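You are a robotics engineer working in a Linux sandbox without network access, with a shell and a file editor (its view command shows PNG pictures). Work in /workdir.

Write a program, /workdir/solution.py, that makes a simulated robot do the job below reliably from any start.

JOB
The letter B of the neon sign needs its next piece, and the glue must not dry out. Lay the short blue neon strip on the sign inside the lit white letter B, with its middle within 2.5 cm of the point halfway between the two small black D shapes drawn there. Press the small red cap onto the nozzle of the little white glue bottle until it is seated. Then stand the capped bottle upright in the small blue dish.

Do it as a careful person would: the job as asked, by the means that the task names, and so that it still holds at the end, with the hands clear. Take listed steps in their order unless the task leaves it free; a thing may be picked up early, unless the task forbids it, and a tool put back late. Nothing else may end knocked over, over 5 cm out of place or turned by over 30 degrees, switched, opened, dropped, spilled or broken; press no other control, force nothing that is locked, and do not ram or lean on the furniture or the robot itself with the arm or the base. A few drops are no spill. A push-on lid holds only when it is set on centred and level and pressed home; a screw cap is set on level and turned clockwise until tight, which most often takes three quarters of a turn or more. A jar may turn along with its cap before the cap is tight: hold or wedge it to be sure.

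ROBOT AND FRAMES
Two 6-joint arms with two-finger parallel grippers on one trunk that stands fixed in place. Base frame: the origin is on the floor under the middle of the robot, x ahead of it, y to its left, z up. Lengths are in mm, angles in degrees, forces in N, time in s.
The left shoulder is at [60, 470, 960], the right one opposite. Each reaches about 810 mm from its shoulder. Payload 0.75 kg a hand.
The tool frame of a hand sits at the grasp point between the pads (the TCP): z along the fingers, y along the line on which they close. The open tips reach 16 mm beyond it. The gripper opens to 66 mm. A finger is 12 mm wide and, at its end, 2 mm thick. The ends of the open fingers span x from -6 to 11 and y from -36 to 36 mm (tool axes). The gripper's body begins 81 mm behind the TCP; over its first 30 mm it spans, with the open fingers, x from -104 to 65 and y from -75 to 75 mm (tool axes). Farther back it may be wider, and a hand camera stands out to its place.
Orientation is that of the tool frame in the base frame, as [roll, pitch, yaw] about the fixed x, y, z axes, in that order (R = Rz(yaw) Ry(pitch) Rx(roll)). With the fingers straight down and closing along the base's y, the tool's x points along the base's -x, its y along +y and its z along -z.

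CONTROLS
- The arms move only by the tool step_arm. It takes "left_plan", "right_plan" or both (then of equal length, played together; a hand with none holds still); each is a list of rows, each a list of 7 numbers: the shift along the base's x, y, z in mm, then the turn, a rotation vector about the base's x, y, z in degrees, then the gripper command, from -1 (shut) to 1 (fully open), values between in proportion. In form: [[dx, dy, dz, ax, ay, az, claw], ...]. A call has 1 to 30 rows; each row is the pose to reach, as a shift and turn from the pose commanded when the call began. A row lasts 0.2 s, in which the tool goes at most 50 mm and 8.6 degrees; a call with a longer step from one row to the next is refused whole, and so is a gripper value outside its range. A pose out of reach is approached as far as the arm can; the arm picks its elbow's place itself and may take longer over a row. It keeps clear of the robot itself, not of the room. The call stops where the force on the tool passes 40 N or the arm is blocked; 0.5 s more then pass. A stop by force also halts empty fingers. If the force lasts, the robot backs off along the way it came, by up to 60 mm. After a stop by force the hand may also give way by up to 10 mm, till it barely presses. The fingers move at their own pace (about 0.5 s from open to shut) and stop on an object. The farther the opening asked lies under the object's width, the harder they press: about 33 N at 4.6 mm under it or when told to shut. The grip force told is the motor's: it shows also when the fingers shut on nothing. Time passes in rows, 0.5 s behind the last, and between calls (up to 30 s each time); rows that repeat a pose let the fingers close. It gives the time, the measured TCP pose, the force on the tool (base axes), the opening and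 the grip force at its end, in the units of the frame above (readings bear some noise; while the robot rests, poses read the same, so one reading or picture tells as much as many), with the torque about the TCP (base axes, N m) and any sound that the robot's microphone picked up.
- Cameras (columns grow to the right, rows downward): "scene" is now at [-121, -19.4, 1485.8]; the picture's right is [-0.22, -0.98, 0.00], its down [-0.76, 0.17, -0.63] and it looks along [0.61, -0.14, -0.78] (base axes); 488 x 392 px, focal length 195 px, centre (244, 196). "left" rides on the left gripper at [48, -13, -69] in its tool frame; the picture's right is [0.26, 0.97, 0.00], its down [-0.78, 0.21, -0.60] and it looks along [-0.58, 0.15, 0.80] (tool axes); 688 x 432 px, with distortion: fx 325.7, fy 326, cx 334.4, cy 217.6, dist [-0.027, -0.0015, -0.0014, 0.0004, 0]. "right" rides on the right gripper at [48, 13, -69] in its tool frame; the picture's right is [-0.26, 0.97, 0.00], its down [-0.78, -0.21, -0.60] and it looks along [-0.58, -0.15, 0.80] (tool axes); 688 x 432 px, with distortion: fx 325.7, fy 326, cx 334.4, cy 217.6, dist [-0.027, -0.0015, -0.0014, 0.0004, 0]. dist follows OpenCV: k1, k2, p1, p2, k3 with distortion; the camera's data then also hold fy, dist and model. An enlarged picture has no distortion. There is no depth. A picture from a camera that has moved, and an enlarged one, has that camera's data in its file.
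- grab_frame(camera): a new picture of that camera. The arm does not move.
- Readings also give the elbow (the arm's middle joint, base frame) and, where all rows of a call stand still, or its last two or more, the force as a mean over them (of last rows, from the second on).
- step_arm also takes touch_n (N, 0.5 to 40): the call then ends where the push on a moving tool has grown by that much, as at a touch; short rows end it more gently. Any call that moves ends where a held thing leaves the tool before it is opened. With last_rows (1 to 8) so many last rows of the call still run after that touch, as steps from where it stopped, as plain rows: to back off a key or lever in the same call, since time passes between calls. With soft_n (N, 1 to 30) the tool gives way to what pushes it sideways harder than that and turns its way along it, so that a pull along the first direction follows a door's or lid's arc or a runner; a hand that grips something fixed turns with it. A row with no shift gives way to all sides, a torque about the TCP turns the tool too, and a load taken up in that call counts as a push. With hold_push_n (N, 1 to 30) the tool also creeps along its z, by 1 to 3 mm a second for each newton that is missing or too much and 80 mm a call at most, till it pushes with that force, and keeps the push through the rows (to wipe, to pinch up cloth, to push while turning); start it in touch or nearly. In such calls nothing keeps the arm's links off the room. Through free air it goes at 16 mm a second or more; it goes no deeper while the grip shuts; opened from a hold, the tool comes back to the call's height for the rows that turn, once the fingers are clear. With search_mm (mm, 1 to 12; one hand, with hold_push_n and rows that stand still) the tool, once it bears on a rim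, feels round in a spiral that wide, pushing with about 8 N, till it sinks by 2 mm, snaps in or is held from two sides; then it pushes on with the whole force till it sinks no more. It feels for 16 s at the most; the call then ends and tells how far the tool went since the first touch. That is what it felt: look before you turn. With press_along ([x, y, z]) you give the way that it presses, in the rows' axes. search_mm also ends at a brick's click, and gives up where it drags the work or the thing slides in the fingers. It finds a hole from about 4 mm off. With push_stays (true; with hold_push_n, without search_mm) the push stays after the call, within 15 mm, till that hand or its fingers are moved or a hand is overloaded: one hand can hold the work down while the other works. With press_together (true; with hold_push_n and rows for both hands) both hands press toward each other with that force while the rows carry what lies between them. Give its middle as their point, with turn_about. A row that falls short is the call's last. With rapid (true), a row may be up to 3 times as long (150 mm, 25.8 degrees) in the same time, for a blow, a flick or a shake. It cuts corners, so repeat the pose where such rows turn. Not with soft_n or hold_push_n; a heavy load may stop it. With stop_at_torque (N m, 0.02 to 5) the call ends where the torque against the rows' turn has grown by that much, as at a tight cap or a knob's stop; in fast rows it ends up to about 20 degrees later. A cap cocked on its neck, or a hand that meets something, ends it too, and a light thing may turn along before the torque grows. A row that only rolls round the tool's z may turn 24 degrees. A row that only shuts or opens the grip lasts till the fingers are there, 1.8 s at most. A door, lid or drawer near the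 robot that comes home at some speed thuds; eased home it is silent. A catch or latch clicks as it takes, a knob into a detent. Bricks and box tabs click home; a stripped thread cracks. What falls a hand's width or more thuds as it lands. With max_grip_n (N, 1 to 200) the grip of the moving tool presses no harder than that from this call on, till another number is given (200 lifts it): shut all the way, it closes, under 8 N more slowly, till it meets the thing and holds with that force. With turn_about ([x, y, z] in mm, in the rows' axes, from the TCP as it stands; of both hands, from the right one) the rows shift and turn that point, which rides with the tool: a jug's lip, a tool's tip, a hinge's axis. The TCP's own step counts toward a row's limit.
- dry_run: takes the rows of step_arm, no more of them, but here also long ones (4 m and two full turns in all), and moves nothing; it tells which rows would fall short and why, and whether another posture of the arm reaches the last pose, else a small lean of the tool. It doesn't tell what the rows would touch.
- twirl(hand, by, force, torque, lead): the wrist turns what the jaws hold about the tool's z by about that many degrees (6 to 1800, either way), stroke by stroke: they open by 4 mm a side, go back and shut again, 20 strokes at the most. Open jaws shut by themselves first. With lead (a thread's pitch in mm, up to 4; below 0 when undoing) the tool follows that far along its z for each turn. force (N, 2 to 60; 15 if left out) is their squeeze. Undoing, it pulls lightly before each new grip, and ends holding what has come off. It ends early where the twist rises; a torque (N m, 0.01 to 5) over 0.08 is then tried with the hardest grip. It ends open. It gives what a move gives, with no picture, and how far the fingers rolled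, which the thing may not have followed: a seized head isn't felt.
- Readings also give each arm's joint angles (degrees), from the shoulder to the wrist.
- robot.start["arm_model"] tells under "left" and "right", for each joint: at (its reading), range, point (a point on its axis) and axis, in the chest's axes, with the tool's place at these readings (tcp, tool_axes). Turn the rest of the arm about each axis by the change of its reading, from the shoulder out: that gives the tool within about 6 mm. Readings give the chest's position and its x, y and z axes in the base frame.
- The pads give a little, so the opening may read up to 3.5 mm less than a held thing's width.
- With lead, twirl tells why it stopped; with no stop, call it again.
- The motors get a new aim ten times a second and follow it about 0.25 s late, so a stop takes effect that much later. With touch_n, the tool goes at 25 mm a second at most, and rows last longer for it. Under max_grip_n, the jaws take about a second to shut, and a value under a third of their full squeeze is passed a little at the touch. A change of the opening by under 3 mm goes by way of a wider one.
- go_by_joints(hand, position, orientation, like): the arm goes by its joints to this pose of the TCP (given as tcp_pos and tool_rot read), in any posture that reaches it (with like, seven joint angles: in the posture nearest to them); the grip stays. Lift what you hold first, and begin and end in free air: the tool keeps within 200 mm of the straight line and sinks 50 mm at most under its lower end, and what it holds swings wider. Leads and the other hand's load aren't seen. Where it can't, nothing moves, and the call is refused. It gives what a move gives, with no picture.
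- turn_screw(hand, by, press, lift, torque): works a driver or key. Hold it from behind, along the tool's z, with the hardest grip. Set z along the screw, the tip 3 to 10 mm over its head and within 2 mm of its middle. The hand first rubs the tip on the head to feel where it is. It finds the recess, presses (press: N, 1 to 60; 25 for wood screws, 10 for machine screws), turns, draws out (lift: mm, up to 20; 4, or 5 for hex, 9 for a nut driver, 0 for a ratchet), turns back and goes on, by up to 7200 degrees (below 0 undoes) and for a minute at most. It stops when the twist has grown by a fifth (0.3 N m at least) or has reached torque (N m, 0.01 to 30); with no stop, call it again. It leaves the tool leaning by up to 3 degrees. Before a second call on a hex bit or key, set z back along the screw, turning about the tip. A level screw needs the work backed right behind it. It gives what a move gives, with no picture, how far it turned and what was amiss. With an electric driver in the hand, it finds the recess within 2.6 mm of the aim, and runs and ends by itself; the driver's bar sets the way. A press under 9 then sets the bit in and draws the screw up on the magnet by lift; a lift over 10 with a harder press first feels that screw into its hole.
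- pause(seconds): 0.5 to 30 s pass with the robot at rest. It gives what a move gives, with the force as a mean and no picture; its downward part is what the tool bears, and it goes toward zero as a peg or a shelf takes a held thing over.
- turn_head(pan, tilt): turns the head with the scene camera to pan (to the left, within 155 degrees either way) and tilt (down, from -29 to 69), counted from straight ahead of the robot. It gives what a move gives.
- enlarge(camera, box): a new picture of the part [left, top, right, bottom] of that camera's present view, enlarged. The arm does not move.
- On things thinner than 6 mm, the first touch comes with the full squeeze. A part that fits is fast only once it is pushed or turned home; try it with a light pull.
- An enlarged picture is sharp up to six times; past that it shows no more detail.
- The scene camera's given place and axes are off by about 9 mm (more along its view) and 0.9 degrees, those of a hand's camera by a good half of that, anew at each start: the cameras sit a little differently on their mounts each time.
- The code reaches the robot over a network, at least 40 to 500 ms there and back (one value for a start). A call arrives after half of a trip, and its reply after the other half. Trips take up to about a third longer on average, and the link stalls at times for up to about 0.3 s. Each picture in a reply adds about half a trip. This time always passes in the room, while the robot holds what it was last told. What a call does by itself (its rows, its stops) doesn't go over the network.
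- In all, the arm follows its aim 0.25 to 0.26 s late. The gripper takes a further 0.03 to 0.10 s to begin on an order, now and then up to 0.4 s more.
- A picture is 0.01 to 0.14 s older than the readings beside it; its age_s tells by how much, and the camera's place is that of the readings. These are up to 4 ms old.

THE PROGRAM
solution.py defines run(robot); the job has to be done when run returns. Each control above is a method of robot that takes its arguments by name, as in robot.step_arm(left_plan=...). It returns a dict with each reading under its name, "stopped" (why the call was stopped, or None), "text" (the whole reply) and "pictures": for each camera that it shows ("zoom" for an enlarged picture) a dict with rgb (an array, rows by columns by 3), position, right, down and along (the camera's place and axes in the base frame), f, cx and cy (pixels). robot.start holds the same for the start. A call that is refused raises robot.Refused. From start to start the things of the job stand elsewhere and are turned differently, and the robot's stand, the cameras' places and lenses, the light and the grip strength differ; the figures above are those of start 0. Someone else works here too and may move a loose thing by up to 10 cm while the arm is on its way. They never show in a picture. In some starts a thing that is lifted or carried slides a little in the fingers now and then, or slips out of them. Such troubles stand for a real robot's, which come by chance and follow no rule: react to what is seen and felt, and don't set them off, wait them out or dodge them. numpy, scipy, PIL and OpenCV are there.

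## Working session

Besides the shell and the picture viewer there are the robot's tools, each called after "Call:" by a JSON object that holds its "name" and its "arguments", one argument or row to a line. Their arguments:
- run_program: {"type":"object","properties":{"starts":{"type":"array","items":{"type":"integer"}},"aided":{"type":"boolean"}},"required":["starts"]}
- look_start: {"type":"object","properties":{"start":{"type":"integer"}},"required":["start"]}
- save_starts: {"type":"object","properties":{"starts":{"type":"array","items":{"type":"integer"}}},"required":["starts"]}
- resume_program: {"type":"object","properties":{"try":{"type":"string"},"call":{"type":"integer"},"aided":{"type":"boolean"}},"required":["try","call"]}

Start 0 reads:
time: 0.0
left_tcp_pos: [273.1, 98.4, 1081.0]
left_tool_rot: [179.4, -0.3, 180.0]
left_ft_force: [-0.1, -0.2, -0.2]
left_ft_torque: [0.01, 0.0, 0.02]
left_width: 66.0
left_grip_force: 0.0
left_joint angles: [60.2, 14.8, 0.0, 66.5, 0.0, 99.4, 60.1]
left_elbow: [127.1, 354.0, 1235.1]
right_tcp_pos: [268.5, -109.4, 1081.4]
right_tool_rot: [-179.5, -0.2, -179.9]
right_ft_force: [0.2, -0.8, -0.7]
right_ft_torque: [-0.05, 0.02, 0.03]
right_width: 66.0
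right_grip_force: 0.2
right_joint angles: [60.0, 12.2, 0.0, 70.1, 0.0, 98.3, 59.9]
right_elbow: [121.0, -365.0, 1241.0]
chest position: [0.0, -0.0, 960.0]
chest axes: [[1.0, -0.0002, 0.0], [0.0002, 1.0, 0.0], [0.0, 0.0, 1.0]]
head pan, tilt: [-12.7, 51.0]
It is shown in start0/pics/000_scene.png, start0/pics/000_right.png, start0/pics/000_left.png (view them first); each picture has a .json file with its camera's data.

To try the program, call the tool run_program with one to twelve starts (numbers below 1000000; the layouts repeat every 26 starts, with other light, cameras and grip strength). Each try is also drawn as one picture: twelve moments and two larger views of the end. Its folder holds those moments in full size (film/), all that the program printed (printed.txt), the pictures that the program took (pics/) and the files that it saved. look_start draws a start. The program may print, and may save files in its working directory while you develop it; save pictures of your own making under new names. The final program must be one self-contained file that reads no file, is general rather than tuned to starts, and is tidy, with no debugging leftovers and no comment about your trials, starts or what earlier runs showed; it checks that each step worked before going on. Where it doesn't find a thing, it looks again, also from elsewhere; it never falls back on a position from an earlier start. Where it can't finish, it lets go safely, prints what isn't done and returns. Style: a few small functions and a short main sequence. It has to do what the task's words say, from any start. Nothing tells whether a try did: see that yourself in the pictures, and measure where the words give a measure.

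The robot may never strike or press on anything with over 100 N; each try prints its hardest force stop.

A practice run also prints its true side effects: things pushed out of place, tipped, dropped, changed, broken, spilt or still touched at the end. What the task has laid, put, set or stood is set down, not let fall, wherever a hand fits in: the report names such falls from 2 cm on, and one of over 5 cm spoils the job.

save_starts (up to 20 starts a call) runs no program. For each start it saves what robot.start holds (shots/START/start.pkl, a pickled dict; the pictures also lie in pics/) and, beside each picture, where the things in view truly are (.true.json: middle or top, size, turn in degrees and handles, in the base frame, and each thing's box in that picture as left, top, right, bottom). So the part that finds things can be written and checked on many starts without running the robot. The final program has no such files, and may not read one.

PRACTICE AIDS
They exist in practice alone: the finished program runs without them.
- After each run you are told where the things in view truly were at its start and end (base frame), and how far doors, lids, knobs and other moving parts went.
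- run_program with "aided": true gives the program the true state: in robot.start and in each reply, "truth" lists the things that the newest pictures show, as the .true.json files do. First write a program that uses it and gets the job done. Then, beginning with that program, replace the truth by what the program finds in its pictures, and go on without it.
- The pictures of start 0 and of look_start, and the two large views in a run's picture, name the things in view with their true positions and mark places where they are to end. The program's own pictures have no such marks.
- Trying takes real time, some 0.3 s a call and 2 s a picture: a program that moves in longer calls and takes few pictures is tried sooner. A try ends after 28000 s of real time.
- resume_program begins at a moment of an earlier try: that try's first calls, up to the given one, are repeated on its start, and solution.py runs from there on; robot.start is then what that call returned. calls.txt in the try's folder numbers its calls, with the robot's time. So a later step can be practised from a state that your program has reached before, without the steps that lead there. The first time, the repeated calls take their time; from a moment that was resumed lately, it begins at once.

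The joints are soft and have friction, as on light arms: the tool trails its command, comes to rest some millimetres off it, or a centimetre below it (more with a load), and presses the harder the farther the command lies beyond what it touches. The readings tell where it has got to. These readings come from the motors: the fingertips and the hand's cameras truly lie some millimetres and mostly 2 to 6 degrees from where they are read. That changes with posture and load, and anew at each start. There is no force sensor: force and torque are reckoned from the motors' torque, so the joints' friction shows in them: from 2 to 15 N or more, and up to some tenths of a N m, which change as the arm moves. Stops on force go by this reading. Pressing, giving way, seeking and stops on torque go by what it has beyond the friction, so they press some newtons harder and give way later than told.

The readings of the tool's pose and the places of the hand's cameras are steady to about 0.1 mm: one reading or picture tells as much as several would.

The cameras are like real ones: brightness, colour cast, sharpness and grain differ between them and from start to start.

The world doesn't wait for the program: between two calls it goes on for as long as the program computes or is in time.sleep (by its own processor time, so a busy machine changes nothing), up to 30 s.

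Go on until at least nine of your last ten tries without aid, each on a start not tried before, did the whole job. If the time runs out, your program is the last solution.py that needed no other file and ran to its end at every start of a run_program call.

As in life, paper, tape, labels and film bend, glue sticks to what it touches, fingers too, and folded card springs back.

```bash
cd /workdir; ls -laR . | head -50; cat start0/pics/*.json; nproc; free -g
```

```text
.:
total 16
drwxr-xr-x  4 agent agent 4096 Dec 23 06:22 .
drwxr-xr-x 22 root  root  4096 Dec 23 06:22 ..
drwxr-xr-x  2 agent agent 4096 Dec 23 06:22 pics
drwxr-xr-x  3 agent agent 4096 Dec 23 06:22 start0

./pics:
total 8
drwxr-xr-x 2 agent agent 4096 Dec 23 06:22 .
drwxr-xr-x 4 agent agent 4096 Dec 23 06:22 ..

./start0:
total 12
drwxr-xr-x 3 agent agent 4096 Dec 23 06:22 .
drwxr-xr-x 4 agent agent 4096 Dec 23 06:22 ..
drwxr-xr-x 2 agent agent 4096 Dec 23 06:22 pics

./start0/pics:
total 1148
drwxr-xr-x 2 agent agent   4096 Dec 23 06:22 .
drwxr-xr-x 3 agent agent   4096 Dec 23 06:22 ..
-rw-r--r-- 1 agent agent    273 Jan  1  1970 000_left.json
-rw-r--r-- 1 agent agent 446562 Jan  1  1970 000_left.png
-rw-r--r-- 1 agent agent    277 Jan  1  1970 000_right.json
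-rw-r--r-- 1 agent agent 413676 Jan  1  1970 000_right.png
-rw-r--r-- 1 agent agent    198 Jan  1  1970 000_scene.json
-rw-r--r-- 1 agent agent 289106 Jan  1  1970 000_scene.png
{"position": [226.1, 85.4, 1149.8], "right": [-0.2549, 0.9669, 0.0103], "down": [0.779, 0.1991, 0.5947], "along": [0.5729, 0.1596, -0.8039], "f": 325.7, "cx": 334.4, "cy": 217.6, "fy": 326.0, "dist": [-0.027, -0.0015, -0.0014, 0.0004, 0], "model": "radial", "age_s": 0.122}{"position": [221.8, -95.5, 1150.5], "right": [0.2555, 0.9668, -0.0105], "down": [0.7782, -0.1992, 0.5956], "along": [0.5736, -0.1602, -0.8033], "f": 325.7, "cx": 334.4, "cy": 217.6, "fy": 326.0, "dist": [-0.027, -0.0015, -0.0014, 0.0004, 0], "model": "radial", "age_s": 0.133}{"position": [-121.0, -19.4, 1485.8], "right": [-0.2192, -0.9757, 0.0], "down": [-0.7583, 0.1704, -0.6292], "along": [0.6139, -0.1379, -0.7773], "f": 194.7, "cx": 244.0, "cy": 196.0, "age_s": 0.132}2
               total        used        free      shared  buff/cache   available
Mem:               3           0           3           0           0           3
Swap:              0           0           0
```

View /workdir/start0/pics/000_scene.png

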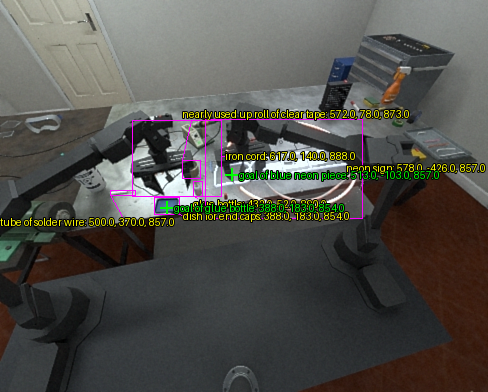

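View /workdir/start0/pics/000_right.png

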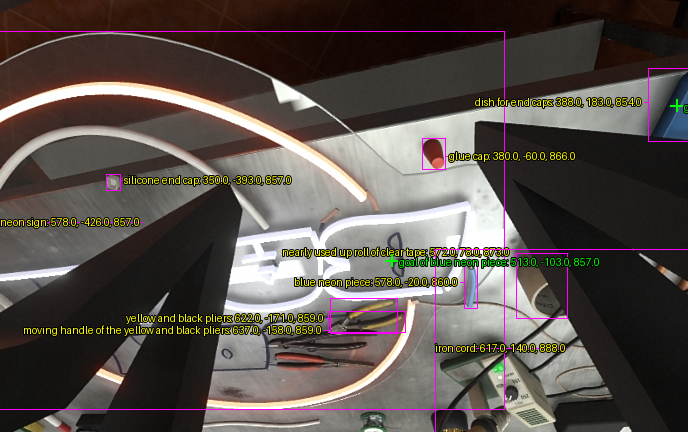

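View /workdir/start0/pics/000_left.png

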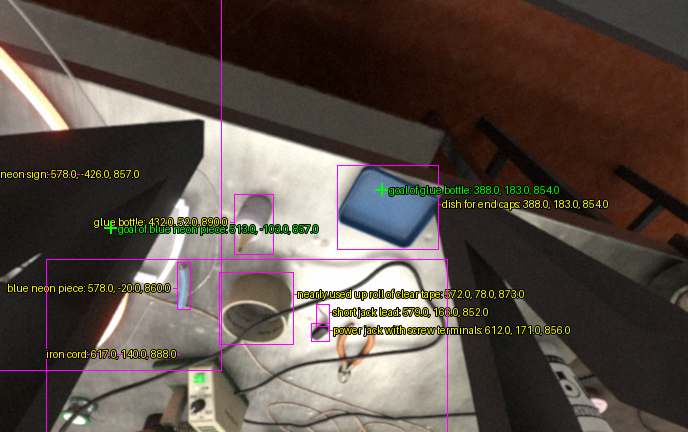

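Call:
{"name": "save_starts", "arguments": {
  "starts": [0,1,2,3,4,5,6,7,8,9,10,11,12]
}}

```text
shots/0: start.pkl, pics/000_scene.true.json, pics/000_right.true.json, pics/000_left.true.json
shots/1: start.pkl, pics/000_scene.true.json, pics/000_right.true.json, pics/000_left.true.json
shots/2: start.pkl, pics/000_scene.true.json, pics/000_right.true.json, pics/000_left.true.json
shots/3: start.pkl, pics/000_scene.true.json, pics/000_right.true.json, pics/000_left.true.json
shots/4: start.pkl, pics/000_scene.true.json, pics/000_right.true.json, pics/000_left.true.json
shots/5: start.pkl, pics/000_scene.true.json, pics/000_right.true.json, pics/000_left.true.json
shots/6: start.pkl, pics/000_scene.true.json, pics/000_right.true.json, pics/000_left.true.json
shots/7: start.pkl, pics/000_scene.true.json, pics/000_right.true.json, pics/000_left.true.json
shots/8: start.pkl, pics/000_scene.true.json, pics/000_right.true.json, pics/000_left.true.json
shots/9: start.pkl, pics/000_scene.true.json, pics/000_right.true.json, pics/000_left.true.json
shots/10: start.pkl, pics/000_scene.true.json, pics/000_right.true.json, pics/000_left.true.json
shots/11: start.pkl, pics/000_scene.true.json, pics/000_right.true.json, pics/000_left.true.json
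shots/12: start.pkl, pics/000_scene.true.json, pics/000_right.true.json, pics/000_left.true.json
```

```bash
cd /workdir; ls shots/0 shots/0/pics; cat shots/0/pics/000_right.true.json; echo; cat shots/0/pics/000_left.true.json; echo; cat shots/0/pics/000_scene.true.json; python3 -c "
import pickle
d=pickle.load(open('shots/0/start.pkl','rb'))
for k,v in d.items():
    if k=='pictures':
        for c,p in v.items(): print(c,{a:(b.shape if a=='rgb' else b) for a,b in p.items()})
    else: print(k,repr(v))
"; python3 -c "import cv2,scipy,numpy,sys; print(cv2.__version__,scipy.__version__,numpy.__version__,sys.version)"; pip list 2>/dev/null
```

```text
shots/0:
pics
start.pkl

shots/0/pics:
000_left.json
000_left.png
000_left.true.json
000_right.json
000_right.png
000_right.true.json
000_scene.json
000_scene.png
000_scene.true.json
{"time_s": 0.0, "things": [{"name": "blue neon piece", "centre": [578.0, -20.0, 860.0], "size": [79.0, 11.0, 12.0], "yaw": 0.0, "tilt": 0, "foot_top_z": [854.0, 865.0], "box": [464, 262, 477, 308]}, {"name": "neon sign", "centre": [578.0, -426.0, 857.0], "size": [882.0, 720.0, 15.0], "yaw": -90.0, "tilt": 0, "foot_top_z": [850.0, 865.0], "box": [-24, 31, 504, 409]}, {"name": "glue bottle", "centre": [432.0, 52.0, 890.0], "size": [31.0, 31.0, 80.0], "yaw": 13.0, "tilt": 0, "foot_top_z": [850.0, 930.0]}, {"name": "dish for end caps", "top": [388.0, 183.0, 854.0], "size": [76.0, 56.0], "yaw": 82.0, "box": [648, 68, 697, 141]}, {"name": "glue cap", "centre": [380.0, -60.0, 866.0], "size": [20.0, 20.0, 33.0], "yaw": -90.0, "tilt": 0, "foot_top_z": [850.0, 883.0], "box": [422, 138, 445, 169]}, {"name": "silicone end cap", "centre": [350.0, -393.0, 857.0], "size": [10.0, 14.0, 7.0], "yaw": -120.0, "tilt": 0, "foot_top_z": [854.0, 861.0], "box": [106,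 174, 120, 190]}, {"name": "nearly used up roll of clear tape", "centre": [572.0, 78.0, 873.0], "size": [82.0, 80.0, 46.0], "yaw": -90.0, "tilt": 0, "foot_top_z": [850.0, 896.0], "box": [516, 253, 567, 318]}, {"name": "short jack lead", "centre": [579.0, 166.0, 852.0], "corners": [[597.0, 176.0, 855.0], [597.0, 176.0, 855.0], [562.0, 153.0, 852.0], [562.0, 153.0, 852.0]], "top_z": 855.0}, {"name": "iron cord", "centre": [617.0, 140.0, 888.0], "corners": [[799.0, 75.0, 872.0], [580.0, 339.0, 853.0], [457.0, 235.0, 854.0], [699.0, -96.0, 1018.0]], "top_z": 1018.0, "box": [435, 249, 697, 450]}, {"name": "yellow and black pliers", "centre": [622.0, -171.0, 859.0], "size": [122.0, 34.0, 10.0], "yaw": -67.0, "tilt": 0, "foot_top_z": [854.0, 864.0], "box": [330, 298, 397, 333]}, {"name": "power jack with screw terminals", "centre": [612.0, 171.0, 856.0], "size": [30.0, 14.0, 12.0], "yaw": 160.0, "tilt": 0, "foot_top_z": [850.0, 862.0]}, {"name": "tube of solder wire", "centre": [500.0, 370.0, 857.0], "size": [16.0, 16.0, 94.0], "yaw": -4.0, "tilt": 90, "foot_top_z": [847.0, 868.0]}, {"name": "moving handle of the yellow and black pliers", "centre": [637.0, -158.0, 859.0], "moves": "turns", "axis": [0.0, 0.0, -1.0], "pivot": [640.0, -199.0, 859.0], "now": -0.0, "shut_open": [0.0, 32.0], "box": [328, 311, 405, 332]}]}
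{"time_s": 0.0, "things": [{"name": "blue neon piece", "centre": [578.0, -20.0, 860.0], "size": [79.0, 11.0, 12.0], "yaw": 0.0, "tilt": 0, "foot_top_z": [854.0, 865.0], "box": [177, 262, 190, 309]}, {"name": "neon sign", "centre": [578.0, -426.0, 857.0], "size": [882.0, 720.0, 15.0], "yaw": -90.0, "tilt": 0, "foot_top_z": [850.0, 865.0], "box": [-24, -16, 221, 370]}, {"name": "glue bottle", "centre": [432.0, 52.0, 890.0], "size": [31.0, 31.0, 80.0], "yaw": 13.0, "tilt": 0, "foot_top_z": [850.0, 930.0], "box": [234, 194, 273, 254]}, {"name": "dish for end caps", "top": [388.0, 183.0, 854.0], "size": [76.0, 56.0], "yaw": 82.0, "box": [337, 165, 438, 249]}, {"name": "glue cap", "centre": [380.0, -60.0, 866.0], "size": [20.0, 20.0, 33.0], "yaw": -90.0, "tilt": 0, "foot_top_z": [850.0, 883.0]}, {"name": "silicone end cap", "centre": [350.0, -393.0, 857.0], "size": [10.0, 14.0, 7.0], "yaw": -120.0, "tilt": 0, "foot_top_z": [854.0, 861.0]}, {"name": "nearly used up roll of clear tape", "centre": [572.0, 78.0, 873.0], "size": [82.0, 80.0, 46.0], "yaw": -90.0, "tilt": 0, "foot_top_z": [850.0, 896.0], "box": [219, 272, 293, 344]}, {"name": "short jack lead", "centre": [579.0, 166.0, 852.0], "corners": [[597.0, 176.0, 855.0], [597.0, 176.0, 855.0], [562.0, 153.0, 852.0], [562.0, 153.0, 852.0]], "top_z": 855.0, "box": [316, 304, 329, 326]}, {"name": "iron cord", "centre": [617.0, 140.0, 888.0], "corners": [[799.0, 75.0, 872.0], [580.0, 339.0, 853.0], [457.0, 235.0, 854.0], [699.0, -96.0, 1018.0]], "top_z": 1018.0, "box": [46, 259, 447, 450]}, {"name": "yellow and black pliers", "centre": [622.0, -171.0, 859.0], "size": [122.0, 34.0, 10.0], "yaw": -67.0, "tilt": 0, "foot_top_z": [854.0, 864.0]}, {"name": "power jack with screw terminals", "centre": [612.0, 171.0, 856.0], "size": [30.0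, 14.0, 12.0], "yaw": 160.0, "tilt": 0, "foot_top_z": [850.0, 862.0], "box": [311, 323, 329, 341]}, {"name": "tube of solder wire", "centre": [500.0, 370.0, 857.0], "size": [16.0, 16.0, 94.0], "yaw": -4.0, "tilt": 90, "foot_top_z": [847.0, 868.0]}, {"name": "moving handle of the yellow and black pliers", "centre": [637.0, -158.0, 859.0], "moves": "turns", "axis": [0.0, 0.0, -1.0], "pivot": [640.0, -199.0, 859.0], "now": -0.0, "shut_open": [0.0, 32.0]}]}
{"time_s": 0.0, "things": [{"name": "blue neon piece", "centre": [578.0, -20.0, 860.0], "size": [79.0, 11.0, 12.0], "yaw": 0.0, "tilt": 0, "foot_top_z": [854.0, 865.0]}, {"name": "neon sign", "centre": [578.0, -426.0, 857.0], "size": [882.0, 720.0, 15.0], "yaw": -90.0, "tilt": 0, "foot_top_z": [850.0, 865.0], "box": [205, 119, 362, 218]}, {"name": "glue bottle", "centre": [432.0, 52.0, 890.0], "size": [31.0, 31.0, 80.0], "yaw": 13.0, "tilt": 0, "foot_top_z": [850.0, 930.0], "box": [193, 181, 202, 196]}, {"name": "dish for end caps", "top": [388.0, 183.0, 854.0], "size": [76.0, 56.0], "yaw": 82.0, "box": [154, 197, 179, 214]}, {"name": "glue cap", "centre": [380.0, -60.0, 866.0], "size": [20.0, 20.0, 33.0], "yaw": -90.0, "tilt": 0, "foot_top_z": [850.0, 883.0]}, {"name": "silicone end cap", "centre": [350.0, -393.0, 857.0], "size": [10.0, 14.0, 7.0], "yaw": -120.0, "tilt": 0, "foot_top_z": [854.0, 861.0]}, {"name": "nearly used up roll of clear tape", "centre": [572.0, 78.0, 873.0], "size": [82.0, 80.0, 46.0], "yaw": -90.0, "tilt": 0, "foot_top_z": [850.0, 896.0], "box": [182, 160, 200, 178]}, {"name": "short jack lead", "centre": [579.0, 166.0, 852.0], "corners": [[597.0, 176.0, 855.0], [597.0, 176.0, 855.0], [562.0, 153.0, 852.0], [562.0, 153.0, 852.0]], "top_z": 855.0}, {"name": "iron cord", "centre": [617.0, 140.0, 888.0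], "corners": [[799.0, 75.0, 872.0], [580.0, 339.0, 853.0], [457.0, 235.0, 854.0], [699.0, -96.0, 1018.0]], "top_z": 1018.0, "box": [132, 120, 221, 196]}, {"name": "yellow and black pliers", "centre": [622.0, -171.0, 859.0], "size": [122.0, 34.0, 10.0], "yaw": -67.0, "tilt": 0, "foot_top_z": [854.0, 864.0]}, {"name": "power jack with screw terminals", "centre": [612.0, 171.0, 856.0], "size": [30.0, 14.0, 12.0], "yaw": 160.0, "tilt": 0, "foot_top_z": [850.0, 862.0]}, {"name": "tube of solder wire", "centre": [500.0, 370.0, 857.0], "size": [16.0, 16.0, 94.0], "yaw": -4.0, "tilt": 90, "foot_top_z": [847.0, 868.0], "box": [110, 190, 135, 195]}, {"name": "moving handle of the yellow and black pliers", "centre": [637.0, -158.0, 859.0], "moves": "turns", "axis": [0.0, 0.0, -1.0], "pivot": [640.0, -199.0, 859.0], "now": -0.0, "shut_open": [0.0, 32.0]}]}stopped None
text 'time: 0.0\nleft_tcp_pos: [273.1, 98.4, 1081.0]\nleft_tool_rot: [179.4, -0.3, 180.0]\nleft_ft_force: [-0.1, -0.2, -0.2]\nleft_ft_torque: [0.01, 0.0, 0.02]\nleft_width: 66.0\nleft_grip_force: 0.0\nleft_joint angles: [60.2, 14.8, 0.0, 66.5, 0.0, 99.4, 60.1]\nleft_elbow: [127.1, 354.0, 1235.1]\nright_tcp_pos: [268.5, -109.4, 1081.4]\nright_tool_rot: [-179.5, -0.2, -179.9]\nright_ft_force: [0.2, -0.8, -0.7]\nright_ft_torque: [-0.05, 0.02, 0.03]\nright_width: 66.0\nright_grip_force: 0.2\nright_joint angles: [60.0, 12.2, 0.0, 70.1, 0.0, 98.3, 59.9]\nright_elbow: [121.0, -365.0, 1241.0]\nchest position: [0.0, -0.0, 960.0]\nchest axes: [[1.0, -0.0002, 0.0], [0.0002, 1.0, 0.0], [0.0, 0.0, 1.0]]\nhead pan, tilt: [-12.7, 51.0]'
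time 0.0
left_tcp_pos [273.1, 98.4, 1081.0]
left_tool_rot [179.4, -0.3, 180.0]
left_ft_force [-0.1, -0.2, -0.2]
left_ft_torque [0.01, 0.0, 0.02]
left_width 66.0
left_grip_force 0.0
left_joint angles [60.2, 14.8, 0.0, 66.5, 0.0, 99.4, 60.1]
left_elbow [127.1, 354.0, 1235.1]
right_tcp_pos [268.5, -109.4, 1081.4]
right_tool_rot [-179.5, -0.2, -179.9]
right_ft_force [0.2, -0.8, -0.7]
right_ft_torque [-0.05, 0.02, 0.03]
right_width 66.0
right_grip_force 0.2
right_joint angles [60.0, 12.2, 0.0, 70.1, 0.0, 98.3, 59.9]
right_elbow [121.0, -365.0, 1241.0]
chest position [0.0, -0.0, 960.0]
chest axes [[1.0, -0.0002, 0.0], [0.0002, 1.0, 0.0], [0.0, 0.0, 1.0]]
head pan, tilt [-12.7, 51.0]
scene {'position': array([-121. ,  -19.4, 1485.8]), 'right': array([-0.2192, -0.9757,  0.    ]), 'down': array([-0.7583,  0.1704, -0.6292]), 'along': array([ 0.6139, -0.1379, -0.7773]), 'f': 194.7, 'cx': 244.0, 'cy': 196.0, 'age_s': 0.132, 'rgb': (392, 488, 3)}
right {'position': array([ 221.8,  -95.5, 1150.5]), 'right': array([ 0.2555,  0.9668, -0.0105]), 'down': array([ 0.7782, -0.1992,  0.5956]), 'along': array([ 0.5736, -0.1602, -0.8033]), 'f': 325.7, 'cx': 334.4, 'cy': 217.6, 'fy': 326.0, 'dist': array([-0.027 , -0.0015, -0.0014,  0.0004,  0.    ]), 'model': 'radial', 'age_s': 0.133, 'rgb': (432, 688, 3)}
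left {'position': array([ 226.1,   85.4, 1149.8]), 'right': array([-0.2549,  0.9669,  0.0103]), 'down': array([0.779 , 0.1991, 0.5947]), 'along': array([ 0.5729,  0.1596, -0.8039]), 'f': 325.7, 'cx': 334.4, 'cy': 217.6, 'fy': 326.0, 'dist': array([-0.027 , -0.0015, -0.0014,  0.0004,  0.    ]), 'model': 'radial', 'age_s': 0.122, 'rgb': (432, 688, 3)}
arm_model {'left': {'at': [60.2, 14.76, 0.0, 66.51, 0.0, 99.39, 60.14], 'range': [[-175.0, 175.0], [-104.0, 70.0], [0.0, 0.0], [2.0, 178.0], [-175.0, 175.0], [-105.0, 126.0], [-175.0, 175.0]], 'point': [[60.0, 470.0, -48.1], [60.0, 470.0, 0.0], [60.0, 470.0, 0.0], [126.6, 353.7, 274.9], [224.9, 182.2, 305.3], [274.0, 96.4, 320.5], [273.4, 97.5, 215.8]], 'axis': [[0.0, 0.0, -1.0], [0.8677, 0.497, 0.0], [0.0, 0.0, 0.0], [0.8677, 0.497, 0.0], [-0.4913, 0.8577, -0.1518], [0.8677, 0.497, 0.0], [0.0057, -0.0099, 0.9999]], 'slides': [False, False, False, False, False, False, False], 'tcp': [272.9, 98.4, 120.8], 'tool_axes': [[-1.0, 0.0002, 0.0049], [0.0003, 1.0, 0.0099], [-0.0049, 0.0099, -0.9999]]}, 'right': {'at': [59.97, 12.17, 0.0, 70.07, -0.02, 98.35, 59.85], 'range': [[-175.0, 175.0], [-104.0, 70.0], [0.0, 0.0], [2.0, 178.0], [-175.0, 175.0], [-105.0, 126.0], [-175.0, 175.0]], 'point': [[60.0, -470.0, -48.0], [60.0, -470.0, 0.0], [60.0, -470.0, 0.0], [120.8, -364.9, 280.7], [219.9, -193.3, 307.7], [269.5, -107.5, 321.2], [269.0, -108.4, 216.5]], 'axis': [[0.0, 0.0, 1.0], [-0.8658, 0.5004, 0.0], [0.0, 0.0, 0.0], [-0.8658, 0.5004, 0.0], [0.4958, 0.8578, 0.1351], [-0.8658, 0.5005, -0.0003], [-0.0048, -0.009, -0.9999]], 'slides': [False, False, False, False, False, False, False], 'tcp': [268.6, -109.3, 121.5], 'tool_axes': [[-1.0, -0.0012, 0.004], [-0.0013, 1.0, -0.009], [-0.004, -0.009, -1.0]]}}
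4.12.0 1.16.1 2.3.5 3.13.15 (main, Aug  5 2026, 12:25:43) [GCC 15.3.0]
```

Call:
{"name": "save_starts", "arguments": {
  "starts": [13,14,15,16,17,18,19,20,21,22,23,24,25]
}}

```text
shots/13: start.pkl, pics/000_scene.true.json, pics/000_right.true.json, pics/000_left.true.json
shots/14: start.pkl, pics/000_scene.true.json, pics/000_right.true.json, pics/000_left.true.json
shots/15: start.pkl, pics/000_scene.true.json, pics/000_right.true.json, pics/000_left.true.json
shots/16: start.pkl, pics/000_scene.true.json, pics/000_right.true.json, pics/000_left.true.json
shots/17: start.pkl, pics/000_scene.true.json, pics/000_right.true.json, pics/000_left.true.json
shots/18: start.pkl, pics/000_scene.true.json, pics/000_right.true.json, pics/000_left.true.json
shots/19: start.pkl, pics/000_scene.true.json, pics/000_right.true.json, pics/000_left.true.json
shots/20: start.pkl, pics/000_scene.true.json, pics/000_right.true.json, pics/000_left.true.json
shots/21: start.pkl, pics/000_scene.true.json, pics/000_right.true.json, pics/000_left.true.json
shots/22: start.pkl, pics/000_scene.true.json, pics/000_right.true.json, pics/000_left.true.json
shots/23: start.pkl, pics/000_scene.true.json, pics/000_right.true.json, pics/000_left.true.json
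shots/24: start.pkl, pics/000_scene.true.json, pics/000_right.true.json, pics/000_left.true.json
shots/25: start.pkl, pics/000_scene.true.json, pics/000_right.true.json, pics/000_left.true.json
```

```bash
cd /workdir; cat > tab.py <<'E'
import json,glob,pickle,sys
for s in range(26):
    T={}
    for f in glob.glob(f'shots/{s}/pics/*.true.json'):
        for t in json.load(open(f))['things']: T[t['name']]=t
    d=pickle.load(open(f'shots/{s}/start.pkl','rb'))
    def g(n):
        t=T.get(n)
        if not t: return 'NONE'
        p=t.get('centre') or t.get('top')
        return '(%4d %4d %3d y%4d t%s)'%(*p,t.get('yaw',0),t.get('tilt',''))
    print(s,'strip',g('blue neon piece'),'sign',g('neon sign'),'bot',g('glue bottle'),'cap',g('glue cap'),'dish',g('dish for end caps'),'tape',g('nearly used up roll of clear tape'),d['chest position'],d['head pan, tilt'], d['left_tcp_pos'])
    print('     ',T['blue neon piece']['size'],T['glue bottle']['size'],T['glue cap']['size'],T['dish for end caps']['size'], len(T))
E
python3 tab.py
```

```text
0 strip ( 578  -20 860 y   0 t0) sign ( 578 -426 857 y -90 t0) bot ( 432   52 890 y  13 t0) cap ( 380  -60 866 y -90 t0) dish ( 388  183 854 y  82 t) tape ( 572   78 873 y -90 t0) [0.0, -0.0, 960.0] [-12.7, 51.0] [273.1, 98.4, 1081.0]
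      [79.0, 11.0, 12.0] [31.0, 31.0, 80.0] [20.0, 20.0, 33.0] [76.0, 56.0] 13
1 strip ( 528   30 860 y   0 t0) sign ( 528 -376 857 y -90 t0) bot ( 312  112 890 y 177 t0) cap ( 330  -10 866 y -90 t0) dish ( 344  243 854 y  -2 t) tape ( 522  128 873 y -90 t0) [-0.0, 0.2, 960.0] [9.9, 57.5] [301.5, 186.6, 1082.3]
      [79.0, 11.0, 12.0] [31.0, 31.0, 80.0] [20.0, 20.0, 33.0] [76.0, 56.0] 16
2 strip ( 578  -20 860 y   0 t0) sign ( 578 -426 857 y -90 t0) bot ( 370   59 890 y -30 t0) cap ( 380  -60 866 y -90 t0) dish ( 394  266 854 y -60 t) tape ( 572   78 873 y -90 t0) [0.1, -0.0, 959.9] [9.2, 53.2] [317.3, 157.6, 1081.3]
      [79.0, 11.0, 12.0] [31.0, 31.0, 80.0] [20.0, 20.0, 33.0] [76.0, 56.0] 16
3 strip ( 528   30 860 y   0 t0) sign ( 528 -376 857 y -90 t0) bot ( 350  107 890 y -41 t0) cap ( 330  -10 866 y -90 t0) dish ( 361  199 854 y -85 t) tape ( 522  128 873 y -90 t0) [-0.0, -0.0, 959.8] [26.0, 54.2] [307.2, 177.9, 1081.5]
      [79.0, 11.0, 12.0] [31.0, 31.0, 80.0] [20.0, 20.0, 33.0] [76.0, 56.0] 16
4 strip ( 578 -120 860 y   0 t0) sign ( 578 -526 857 y -90 t0) bot ( 373   20 890 y -58 t0) cap ( 380 -160 866 y -90 t0) dish ( 443  -16 854 y  91 t) tape ( 572  -22 873 y -90 t0) [0.1, 0.1, 959.9] [-10.5, 40.3] [285.2, 54.9, 1080.5]
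      [79.0, 11.0, 12.0] [31.0, 31.0, 80.0] [20.0, 20.0, 33.0] [76.0, 56.0] 16
5 strip ( 578   80 860 y   0 t0) sign ( 578 -326 857 y -90 t0) bot ( 408  184 890 y -49 t0) cap ( 380   40 866 y -90 t0) dish ( 409  277 854 y -18 t) tape ( 572  178 873 y -90 t0) [0.0, -0.1, 959.9] [4.6, 51.9] [346.5, 305.1, 1083.3]
      [79.0, 11.0, 12.0] [31.0, 31.0, 80.0] [20.0, 20.0, 33.0] [76.0, 56.0] 16
6 strip ( 578  -20 860 y   0 t0) sign ( 578 -426 857 y -90 t0) bot ( 430   49 890 y 129 t0) cap ( 380  -60 866 y -90 t0) dish ( 406  130 854 y  -4 t) tape ( 572   78 873 y -90 t0) [0.1, 0.0, 960.0] [14.4, 42.5] [261.8, 125.4, 1081.4]
      [79.0, 11.0, 12.0] [31.0, 31.0, 80.0] [20.0, 20.0, 33.0] [76.0, 56.0] 13
7 strip ( 578 -120 860 y   0 t0) sign ( 578 -526 857 y -90 t0) bot ( 377   31 890 y 123 t0) cap ( 380 -160 866 y -90 t0) dish ( 398  171 854 y-100 t) tape ( 572  -22 873 y -90 t0) [-0.0, -0.0, 960.1] [5.6, 45.3] [273.6, 97.1, 1080.7]
      [79.0, 11.0, 12.0] [31.0, 31.0, 80.0] [20.0, 20.0, 33.0] [76.0, 56.0] 16
8 strip ( 628   80 860 y   0 t0) sign ( 628 -326 857 y -90 t0) bot ( 433  175 890 y  67 t0) cap ( 430   40 866 y -90 t0) dish ( 445  341 854 y 115 t) tape ( 622  178 873 y -90 t0) [-0.1, 0.0, 960.0] [12.8, 47.7] [302.5, 289.5, 1145.3]
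      [79.0, 11.0, 12.0] [31.0, 31.0, 80.0] [20.0, 20.0, 33.0] [76.0, 56.0] 12
9 strip ( 578  -70 860 y   0 t0) sign ( 578 -476 857 y -90 t0) bot ( 385   44 890 y -95 t0) cap ( 380 -110 866 y -90 t0) dish ( 405  157 854 y  82 t) tape ( 572   28 873 y -90 t0) [-0.1, 0.2, 960.0] [-5.4, 46.4] [271.5, 101.9, 1080.4]
      [79.0, 11.0, 12.0] [31.0, 31.0, 80.0] [20.0, 20.0, 33.0] [76.0, 56.0] 16
10 strip ( 578   30 860 y   0 t0) sign ( 578 -376 857 y -90 t0) bot ( 423  101 890 y  58 t0) cap ( 380  -10 866 y -90 t0) dish ( 425  188 854 y-177 t) tape ( 572  128 873 y -90 t0) [-0.1, 0.1, 960.2] [0.0, 51.3] [300.5, 188.6, 1081.4]
      [79.0, 11.0, 12.0] [31.0, 31.0, 80.0] [20.0, 20.0, 33.0] [76.0, 56.0] 15
11 strip ( 578   80 860 y   0 t0) sign ( 578 -326 857 y -90 t0) bot ( 420  130 890 y -90 t0) cap ( 380   40 866 y -90 t0) dish ( 424  220 854 y   8 t) tape ( 572  178 873 y -90 t0) [-0.2, -0.2, 960.2] [14.9, 41.7] [304.1, 182.2, 1081.9]
      [79.0, 11.0, 12.0] [31.0, 31.0, 80.0] [20.0, 20.0, 33.0] [76.0, 56.0] 16
12 strip ( 578  -20 860 y   0 t0) sign ( 578 -426 857 y -90 t0) bot ( 420   30 890 y -90 t0) cap ( 380  -60 866 y -90 t0) dish ( 390  131 854 y  74 t) tape ( 572   78 873 y -90 t0) [-0.2, 0.0, 959.9] [12.0, 49.5] [276.2, 87.6, 1080.6]
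      [79.0, 11.0, 12.0] [31.0, 31.0, 80.0] [20.0, 20.0, 33.0] [76.0, 56.0] 16
13 strip ( 578  -20 860 y   0 t0) sign ( 578 -426 857 y -90 t0) bot ( 372   83 890 y 135 t0) cap ( 380  -60 866 y -90 t0) dish ( 413  165 854 y 162 t) tape ( 572   78 873 y -90 t0) [0.1, 0.0, 960.0] [13.4, 58.7] [310.2, 171.7, 1120.3]
      [79.0, 11.0, 12.0] [31.0, 31.0, 80.0] [20.0, 20.0, 33.0] [76.0, 56.0] 16
14 strip ( 528   30 860 y   0 t0) sign ( 528 -376 857 y -90 t0) bot ( 363  100 890 y  41 t0) cap ( 330  -10 866 y -90 t0) dish ( 391  188 854 y 147 t) tape ( 522  128 873 y -90 t0) [-0.2, -0.1, 960.0] [1.5, 55.9] [299.0, 190.7, 1113.2]
      [79.0, 11.0, 12.0] [31.0, 31.0, 80.0] [20.0, 20.0, 33.0] [76.0, 56.0] 16
15 strip ( 578 -120 860 y   0 t0) sign ( 578 -526 857 y -90 t0) bot ( 365   30 890 y-135 t0) cap ( 380 -160 866 y -90 t0) dish ( 446   28 854 y  89 t) tape ( 572  -22 873 y -90 t0) [-0.1, 0.3, 959.9] [-10.8, 54.4] [277.3, 86.2, 1080.5]
      [79.0, 11.0, 12.0] [31.0, 31.0, 80.0] [20.0, 20.0, 33.0] [76.0, 56.0] 16
16 strip ( 578 -120 860 y   0 t0) sign ( 578 -526 857 y -90 t0) bot ( 379  -18 890 y -88 t0) cap ( 380 -160 866 y -90 t0) dish ( 398  141 854 y  98 t) tape ( 572  -22 873 y -90 t0) [-0.0, 0.0, 960.1] [-11.1, 49.8] [279.6, 76.5, 1104.0]
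      [79.0, 11.0, 12.0] [31.0, 31.0, 80.0] [20.0, 20.0, 33.0] [76.0, 56.0] 16
17 strip ( 528   30 860 y   0 t0) sign ( 528 -376 857 y -90 t0) bot ( 370   80 890 y -90 t0) cap ( 330  -10 866 y -90 t0) dish ( 384  183 854 y -24 t) tape ( 522  128 873 y -90 t0) [0.2, -0.1, 960.1] [4.2, 58.8] [315.5, 162.1, 1080.8]
      [79.0, 11.0, 12.0] [31.0, 31.0, 80.0] [20.0, 20.0, 33.0] [76.0, 56.0] 16
18 strip ( 628  -70 860 y   0 t0) sign ( 628 -476 857 y -90 t0) bot ( 470   13 890 y-156 t0) cap ( 430 -110 866 y -90 t0) dish ( 457  148 854 y  91 t) tape ( 622   28 873 y -90 t0) [-0.0, 0.1, 959.9] [14.7, 51.4] [263.8, 120.9, 1081.4]
      [79.0, 11.0, 12.0] [31.0, 31.0, 80.0] [20.0, 20.0, 33.0] [76.0, 56.0] 11
19 strip ( 628  -70 860 y   0 t0) sign ( 628 -476 857 y -90 t0) bot ( 439    9 890 y -35 t0) cap ( 430 -110 866 y -90 t0) dish ( 455  106 854 y  88 t) tape ( 622   28 873 y -90 t0) [0.0, 0.0, 959.9] [5.9, 45.5] [275.6, 91.8, 1080.0]
      [79.0, 11.0, 12.0] [31.0, 31.0, 80.0] [20.0, 20.0, 33.0] [76.0, 56.0] 9
20 strip ( 628 -120 860 y   0 t0) sign ( 628 -526 857 y -90 t0) bot ( 434   58 890 y   5 t0) cap ( 430 -160 866 y -90 t0) dish ( 518   26 854 y  76 t) tape ( 622  -22 873 y -90 t0) [0.1, -0.0, 960.1] [-16.0, 42.2] [276.1, 89.5, 1080.9]
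      [79.0, 11.0, 12.0] [31.0, 31.0, 80.0] [20.0, 20.0, 33.0] [76.0, 56.0] 14
21 strip ( 528   80 860 y   0 t0) sign ( 528 -326 857 y -90 t0) bot ( 370  130 890 y -90 t0) cap ( 330   40 866 y -90 t0) dish ( 389  224 854 y  43 t) tape ( 522  178 873 y -90 t0) [0.0, 0.1, 960.2] [21.5, 52.4] [339.3, 245.2, 1081.4]
      [79.0, 11.0, 12.0] [31.0, 31.0, 80.0] [20.0, 20.0, 33.0] [76.0, 56.0] 16
22 strip ( 628 -120 860 y   0 t0) sign ( 628 -526 857 y -90 t0) bot ( 470  -70 890 y -90 t0) cap ( 430 -160 866 y -90 t0) dish ( 445   17 854 y-164 t) tape ( 622  -22 873 y -90 t0) [-0.3, 0.1, 959.9] [-16.4, 54.8] [286.3, 48.5, 1079.8]
      [79.0, 11.0, 12.0] [31.0, 31.0, 80.0] [20.0, 20.0, 33.0] [76.0, 56.0] 16
23 strip NONE sign ( 578 -476 857 y -90 t0) bot ( 422    2 890 y   9 t0) cap ( 380 -110 866 y -90 t0) dish ( 393   97 854 y-147 t) tape ( 572   28 873 y -90 t0) [-0.1, -0.1, 960.0] [-11.2, 53.5] [272.1, 102.2, 1081.5]Traceback (most recent call last):
  File "/workdir/tab.py", line 13, in <module>
    print('     ',T['blue neon piece']['size'],T['glue bottle']['size'],T['glue cap']['size'],T['dish for end caps']['size'], len(T))
                  ~^^^^^^^^^^^^^^^^^^^
KeyError: 'blue neon piece'
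```

```bash
cd /workdir; mkdir -p v; python3 - <<'E'
import cv2,numpy as np
def sheet(ss,name):
    rows=[]
    for s in ss:
        a=[cv2.imread(f'shots/{s}/pics/000_{c}.png') for c in ('scene','right','left')]
        a[0]=cv2.copyMakeBorder(a[0],0,40,0,0,0)
        rows.append(np.hstack(a))
    cv2.imwrite(name,np.vstack(rows))
sheet([0,1,4],'v/a.png'); sheet([8,15,20],'v/b.png')
E
python3 - <<'E'
import json,glob
for s in (23,24,25,1):
    T={}
    for f in glob.glob(f'/workdir/shots/{s}/pics/*.true.json'):
        for t in json.load(open(f))['things']: T[t['name']]=t
    print(s)
    for n,t in T.items(): print('  ',n,{k:v for k,v in t.items() if k not in('name','box')})
E
```

```text
23
   neon sign {'centre': [578.0, -476.0, 857.0], 'size': [882.0, 720.0, 15.0], 'yaw': -90.0, 'tilt': 0, 'foot_top_z': [850.0, 865.0]}
   glue bottle {'centre': [422.0, 2.0, 890.0], 'size': [31.0, 31.0, 80.0], 'yaw': 9.0, 'tilt': 0, 'foot_top_z': [850.0, 930.0]}
   dish for end caps {'top': [393.0, 97.0, 854.0], 'size': [76.0, 56.0], 'yaw': -147.0}
   neon flex end {'centre': [360.0, -576.0, 865.0], 'corners': [[464.0, -885.0, 895.0], [439.0, -298.0, 859.0], [325.0, -360.0, 859.0], [441.0, -879.0, 893.0]], 'top_z': 895.0}
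   neon flex coil {'centre': [494.0, -819.0, 888.0], 'size': [156.0, 156.0, 48.0], 'yaw': -90.0, 'tilt': 0, 'foot_top_z': [864.0, 912.0]}
   glue cap {'centre': [380.0, -110.0, 866.0], 'size': [20.0, 20.0, 33.0], 'yaw': -90.0, 'tilt': 0, 'foot_top_z': [850.0, 883.0]}
   nearly used up roll of clear tape {'centre': [572.0, 28.0, 873.0], 'size': [82.0, 80.0, 46.0], 'yaw': -90.0, 'tilt': 0, 'foot_top_z': [850.0, 896.0]}
   short jack lead {'centre': [579.0, 116.0, 852.0], 'corners': [[597.0, 126.0, 855.0], [597.0, 126.0, 855.0], [562.0, 103.0, 852.0], [562.0, 103.0, 852.0]], 'top_z': 855.0}
   tube of solder wire {'centre': [500.0, 320.0, 857.0], 'size': [16.0, 16.0, 94.0], 'yaw': -4.0, 'tilt': 90, 'foot_top_z': [847.0, 868.0]}
   iron cord {'centre': [617.0, 90.0, 888.0], 'corners': [[798.0, 25.0, 872.0], [580.0, 289.0, 853.0], [456.0, 185.0, 854.0], [699.0, -146.0, 1018.0]], 'top_z': 1018.0}
   power jack with screw terminals {'centre': [612.0, 121.0, 856.0], 'size': [30.0, 14.0, 12.0], 'yaw': 160.0, 'tilt': 0, 'foot_top_z': [850.0, 862.0]}
   battery strip tester {'centre': [440.0, -1080.0, 870.0], 'size': [110.0, 70.0, 40.0], 'yaw': -90.0, 'tilt': 0, 'foot_top_z': [850.0, 890.0]}
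   grinding wheel {'centre': [373.0, 495.0, 915.0], 'moves': 'turns', 'axis': [-0.22, -0.98, 0.0], 'pivot': [369.0, 475.0, 915.0], 'now': 0.0, 'shut_open': [0.0, 360.0]}
   orange side pliers {'centre': [655.0, 172.0, 855.0], 'size': [152.0, 30.0, 10.0], 'yaw': 11.0, 'tilt': 0, 'foot_top_z': [850.0, 860.0]}
   moving handle of the orange side pliers {'centre': [643.0, 192.0, 855.0], 'moves': 'turns', 'axis': [0.0, 0.0, -1.0], 'pivot': [695.0, 185.0, 855.0], 'now': 0.0, 'shut_open': [0.0, 32.0]}
24
   blue neon piece {'centre': [578.0, -20.0, 860.0], 'size': [79.0, 11.0, 12.0], 'yaw': 0.0, 'tilt': 0, 'foot_top_z': [854.0, 865.0]}
   neon sign {'centre': [578.0, -426.0, 857.0], 'size': [882.0, 720.0, 15.0], 'yaw': -90.0, 'tilt': 0, 'foot_top_z': [850.0, 865.0]}
   glue bottle {'centre': [367.0, 78.0, 890.0], 'size': [31.0, 31.0, 80.0], 'yaw': 172.0, 'tilt': 0, 'foot_top_z': [850.0, 930.0]}
   dish for end caps {'top': [396.0, 172.0, 854.0], 'size': [76.0, 56.0], 'yaw': 170.0}
   glue cap {'centre': [380.0, -60.0, 866.0], 'size': [20.0, 20.0, 33.0], 'yaw': -90.0, 'tilt': 0, 'foot_top_z': [850.0, 883.0]}
   tube of solder wire {'centre': [500.0, 370.0, 857.0], 'size': [16.0, 16.0, 94.0], 'yaw': -4.0, 'tilt': 90, 'foot_top_z': [847.0, 868.0]}
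   nearly used up roll of clear tape {'centre': [572.0, 78.0, 873.0], 'size': [82.0, 80.0, 46.0], 'yaw': -90.0, 'tilt': 0, 'foot_top_z': [850.0, 896.0]}
   short jack lead {'centre': [579.0, 166.0, 852.0], 'corners': [[597.0, 176.0, 855.0], [597.0, 176.0, 855.0], [562.0, 153.0, 852.0], [562.0, 153.0, 852.0]], 'top_z': 855.0}
   silicone end cap {'centre': [350.0, -393.0, 857.0], 'size': [10.0, 14.0, 7.0], 'yaw': -120.0, 'tilt': 0, 'foot_top_z': [854.0, 861.0]}
   iron cord {'centre': [617.0, 140.0, 888.0], 'corners': [[799.0, 75.0, 872.0], [580.0, 339.0, 853.0], [457.0, 235.0, 854.0], [699.0, -96.0, 1018.0]], 'top_z': 1018.0}
   power jack with screw terminals {'centre': [612.0, 171.0, 856.0], 'size': [30.0, 14.0, 12.0], 'yaw': 160.0, 'tilt': 0, 'foot_top_z': [850.0, 862.0]}
   cap of the black marker {'centre': [538.0, 507.0, 986.0], 'size': [16.0, 16.0, 45.0], 'yaw': -152.0, 'tilt': 19, 'foot_top_z': [962.0, 1010.0]}
   grinding wheel {'centre': [373.0, 545.0, 915.0], 'moves': 'turns', 'axis': [-0.22, -0.98, 0.0], 'pivot': [369.0, 525.0, 915.0], 'now': 0.0, 'shut_open': [0.0, 360.0]}
   cap of the white paint marker {'centre': [547.0, 526.0, 1006.0], 'size': [16.0, 16.0, 45.0], 'yaw': -155.0, 'tilt': 24, 'foot_top_z': [982.0, 1029.0]}
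   yellow and black pliers {'centre': [622.0, -171.0, 859.0], 'size': [122.0, 34.0, 10.0], 'yaw': -67.0, 'tilt': 0, 'foot_top_z': [854.0, 864.0]}
   orange side pliers {'centre': [655.0, 222.0, 855.0], 'size': [152.0, 30.0, 10.0], 'yaw': 11.0, 'tilt': 0, 'foot_top_z': [850.0, 860.0]}
25
   blue neon piece {'centre': [528.0, 30.0, 860.0], 'size': [79.0, 11.0, 12.0], 'yaw': 0.0, 'tilt': 0, 'foot_top_z': [854.0, 865.0]}
   neon sign {'centre': [528.0, -376.0, 857.0], 'size': [882.0, 720.0, 15.0], 'yaw': -90.0, 'tilt': 0, 'foot_top_z': [850.0, 865.0]}
   glue bottle {'centre': [359.0, 99.0, 890.0], 'size': [31.0, 31.0, 80.0], 'yaw': 3.0, 'tilt': 0, 'foot_top_z': [850.0, 930.0]}
   dish for end caps {'top': [408.0, 182.0, 854.0], 'size': [76.0, 56.0], 'yaw': -151.0}
   glue cap {'centre': [330.0, -10.0, 866.0], 'size': [20.0, 20.0, 33.0], 'yaw': -90.0, 'tilt': 0, 'foot_top_z': [850.0, 883.0]}
   yellow and black pliers {'centre': [572.0, -121.0, 859.0], 'size': [122.0, 34.0, 10.0], 'yaw': -67.0, 'tilt': 0, 'foot_top_z': [854.0, 864.0]}
   nearly used up roll of clear tape {'centre': [522.0, 128.0, 873.0], 'size': [82.0, 80.0, 46.0], 'yaw': -90.0, 'tilt': 0, 'foot_top_z': [850.0, 896.0]}
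   silicone end cap {'centre': [300.0, -343.0, 857.0], 'size': [10.0, 14.0, 7.0], 'yaw': -120.0, 'tilt': 0, 'foot_top_z': [854.0, 861.0]}
   yellow bottle top {'centre': [526.0, 148.0, 855.0], 'size': [19.0, 18.0, 11.0], 'yaw': -90.0, 'tilt': 0, 'foot_top_z': [850.0, 861.0]}
   moving handle of the yellow and black pliers {'centre': [587.0, -108.0, 859.0], 'moves': 'turns', 'axis': [0.0, 0.0, -1.0], 'pivot': [590.0, -149.0, 859.0], 'now': -0.0, 'shut_open': [0.0, 32.0]}
   iron cord {'centre': [567.0, 190.0, 888.0], 'corners': [[748.0, 125.0, 872.0], [530.0, 389.0, 853.0], [406.0, 285.0, 854.0], [649.0, -46.0, 1018.0]], 'top_z': 1018.0}
   short jack lead {'centre': [529.0, 216.0, 852.0], 'corners': [[547.0, 226.0, 855.0], [547.0, 226.0, 855.0], [512.0, 203.0, 852.0], [512.0, 203.0, 852.0]], 'top_z': 855.0}
   power jack with screw terminals {'centre': [562.0, 221.0, 856.0], 'size': [30.0, 14.0, 12.0], 'yaw': 160.0, 'tilt': 0, 'foot_top_z': [850.0, 862.0]}
   black side pliers {'centre': [622.0, -193.0, 859.0], 'size': [178.0, 38.0, 10.0], 'yaw': -93.0, 'tilt': 0, 'foot_top_z': [854.0, 864.0]}
   tube of solder wire {'centre': [450.0, 420.0, 857.0], 'size': [16.0, 16.0, 94.0], 'yaw': -4.0, 'tilt': 90, 'foot_top_z': [847.0, 868.0]}
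   moving handle of the black side pliers {'centre': [640.0, -194.0, 859.0], 'moves': 'turns', 'axis': [0.0, 0.0, -1.0], 'pivot': [626.0, -255.0, 859.0], 'now': 0.0, 'shut_open': [0.0, 32.0]}
1
   blue neon piece {'centre': [528.0, 30.0, 860.0], 'size': [79.0, 11.0, 12.0], 'yaw': 0.0, 'tilt': 0, 'foot_top_z': [854.0, 865.0]}
   neon sign {'centre': [528.0, -376.0, 857.0], 'size': [882.0, 720.0, 15.0], 'yaw': -90.0, 'tilt': 0, 'foot_top_z': [850.0, 865.0]}
   glue bottle {'centre': [312.0, 112.0, 890.0], 'size': [31.0, 31.0, 80.0], 'yaw': 177.0, 'tilt': 0, 'foot_top_z': [850.0, 930.0]}
   dish for end caps {'top': [344.0, 243.0, 854.0], 'size': [76.0, 56.0], 'yaw': -2.0}
   neon flex coil {'centre': [444.0, -719.0, 888.0], 'size': [156.0, 156.0, 48.0], 'yaw': -90.0, 'tilt': 0, 'foot_top_z': [864.0, 912.0]}
   neon flex end {'centre': [311.0, -476.0, 865.0], 'corners': [[414.0, -785.0, 895.0], [389.0, -198.0, 859.0], [275.0, -260.0, 859.0], [391.0, -779.0, 893.0]], 'top_z': 895.0}
   glue cap {'centre': [330.0, -10.0, 866.0], 'size': [20.0, 20.0, 33.0], 'yaw': -90.0, 'tilt': 0, 'foot_top_z': [850.0, 883.0]}
   nearly used up roll of clear tape {'centre': [522.0, 128.0, 873.0], 'size': [82.0, 80.0, 46.0], 'yaw': -90.0, 'tilt': 0, 'foot_top_z': [850.0, 896.0]}
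   yellow bottle top {'centre': [526.0, 148.0, 855.0], 'size': [19.0, 18.0, 11.0], 'yaw': -90.0, 'tilt': 0, 'foot_top_z': [850.0, 861.0]}
   short jack lead {'centre': [529.0, 216.0, 852.0], 'corners': [[547.0, 226.0, 855.0], [547.0, 226.0, 855.0], [512.0, 203.0, 852.0], [512.0, 203.0, 852.0]], 'top_z': 855.0}
   iron cord {'centre': [567.0, 190.0, 888.0], 'corners': [[748.0, 125.0, 872.0], [530.0, 389.0, 853.0], [406.0, 285.0, 854.0], [649.0, -46.0, 1018.0]], 'top_z': 1018.0}
   power jack with screw terminals {'centre': [562.0, 221.0, 856.0], 'size': [30.0, 14.0, 12.0], 'yaw': 160.0, 'tilt': 0, 'foot_top_z': [850.0, 862.0]}
   tube of solder wire {'centre': [450.0, 420.0, 857.0], 'size': [16.0, 16.0, 94.0], 'yaw': -4.0, 'tilt': 90, 'foot_top_z': [847.0, 868.0]}
   battery strip tester {'centre': [390.0, -980.0, 870.0], 'size': [110.0, 70.0, 40.0], 'yaw': -90.0, 'tilt': 0, 'foot_top_z': [850.0, 890.0]}
   orange side pliers {'centre': [605.0, 272.0, 855.0], 'size': [152.0, 30.0, 10.0], 'yaw': 11.0, 'tilt': 0, 'foot_top_z': [850.0, 860.0]}
   segment {'centre': [481.0, -364.0, 860.0], 'moves': 'turns', 'axis': [0.0, 0.0, 1.0], 'pivot': [482.0, -359.0, 854.0], 'now': 0.0, 'shut_open': [-60.0, 60.0]}
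```

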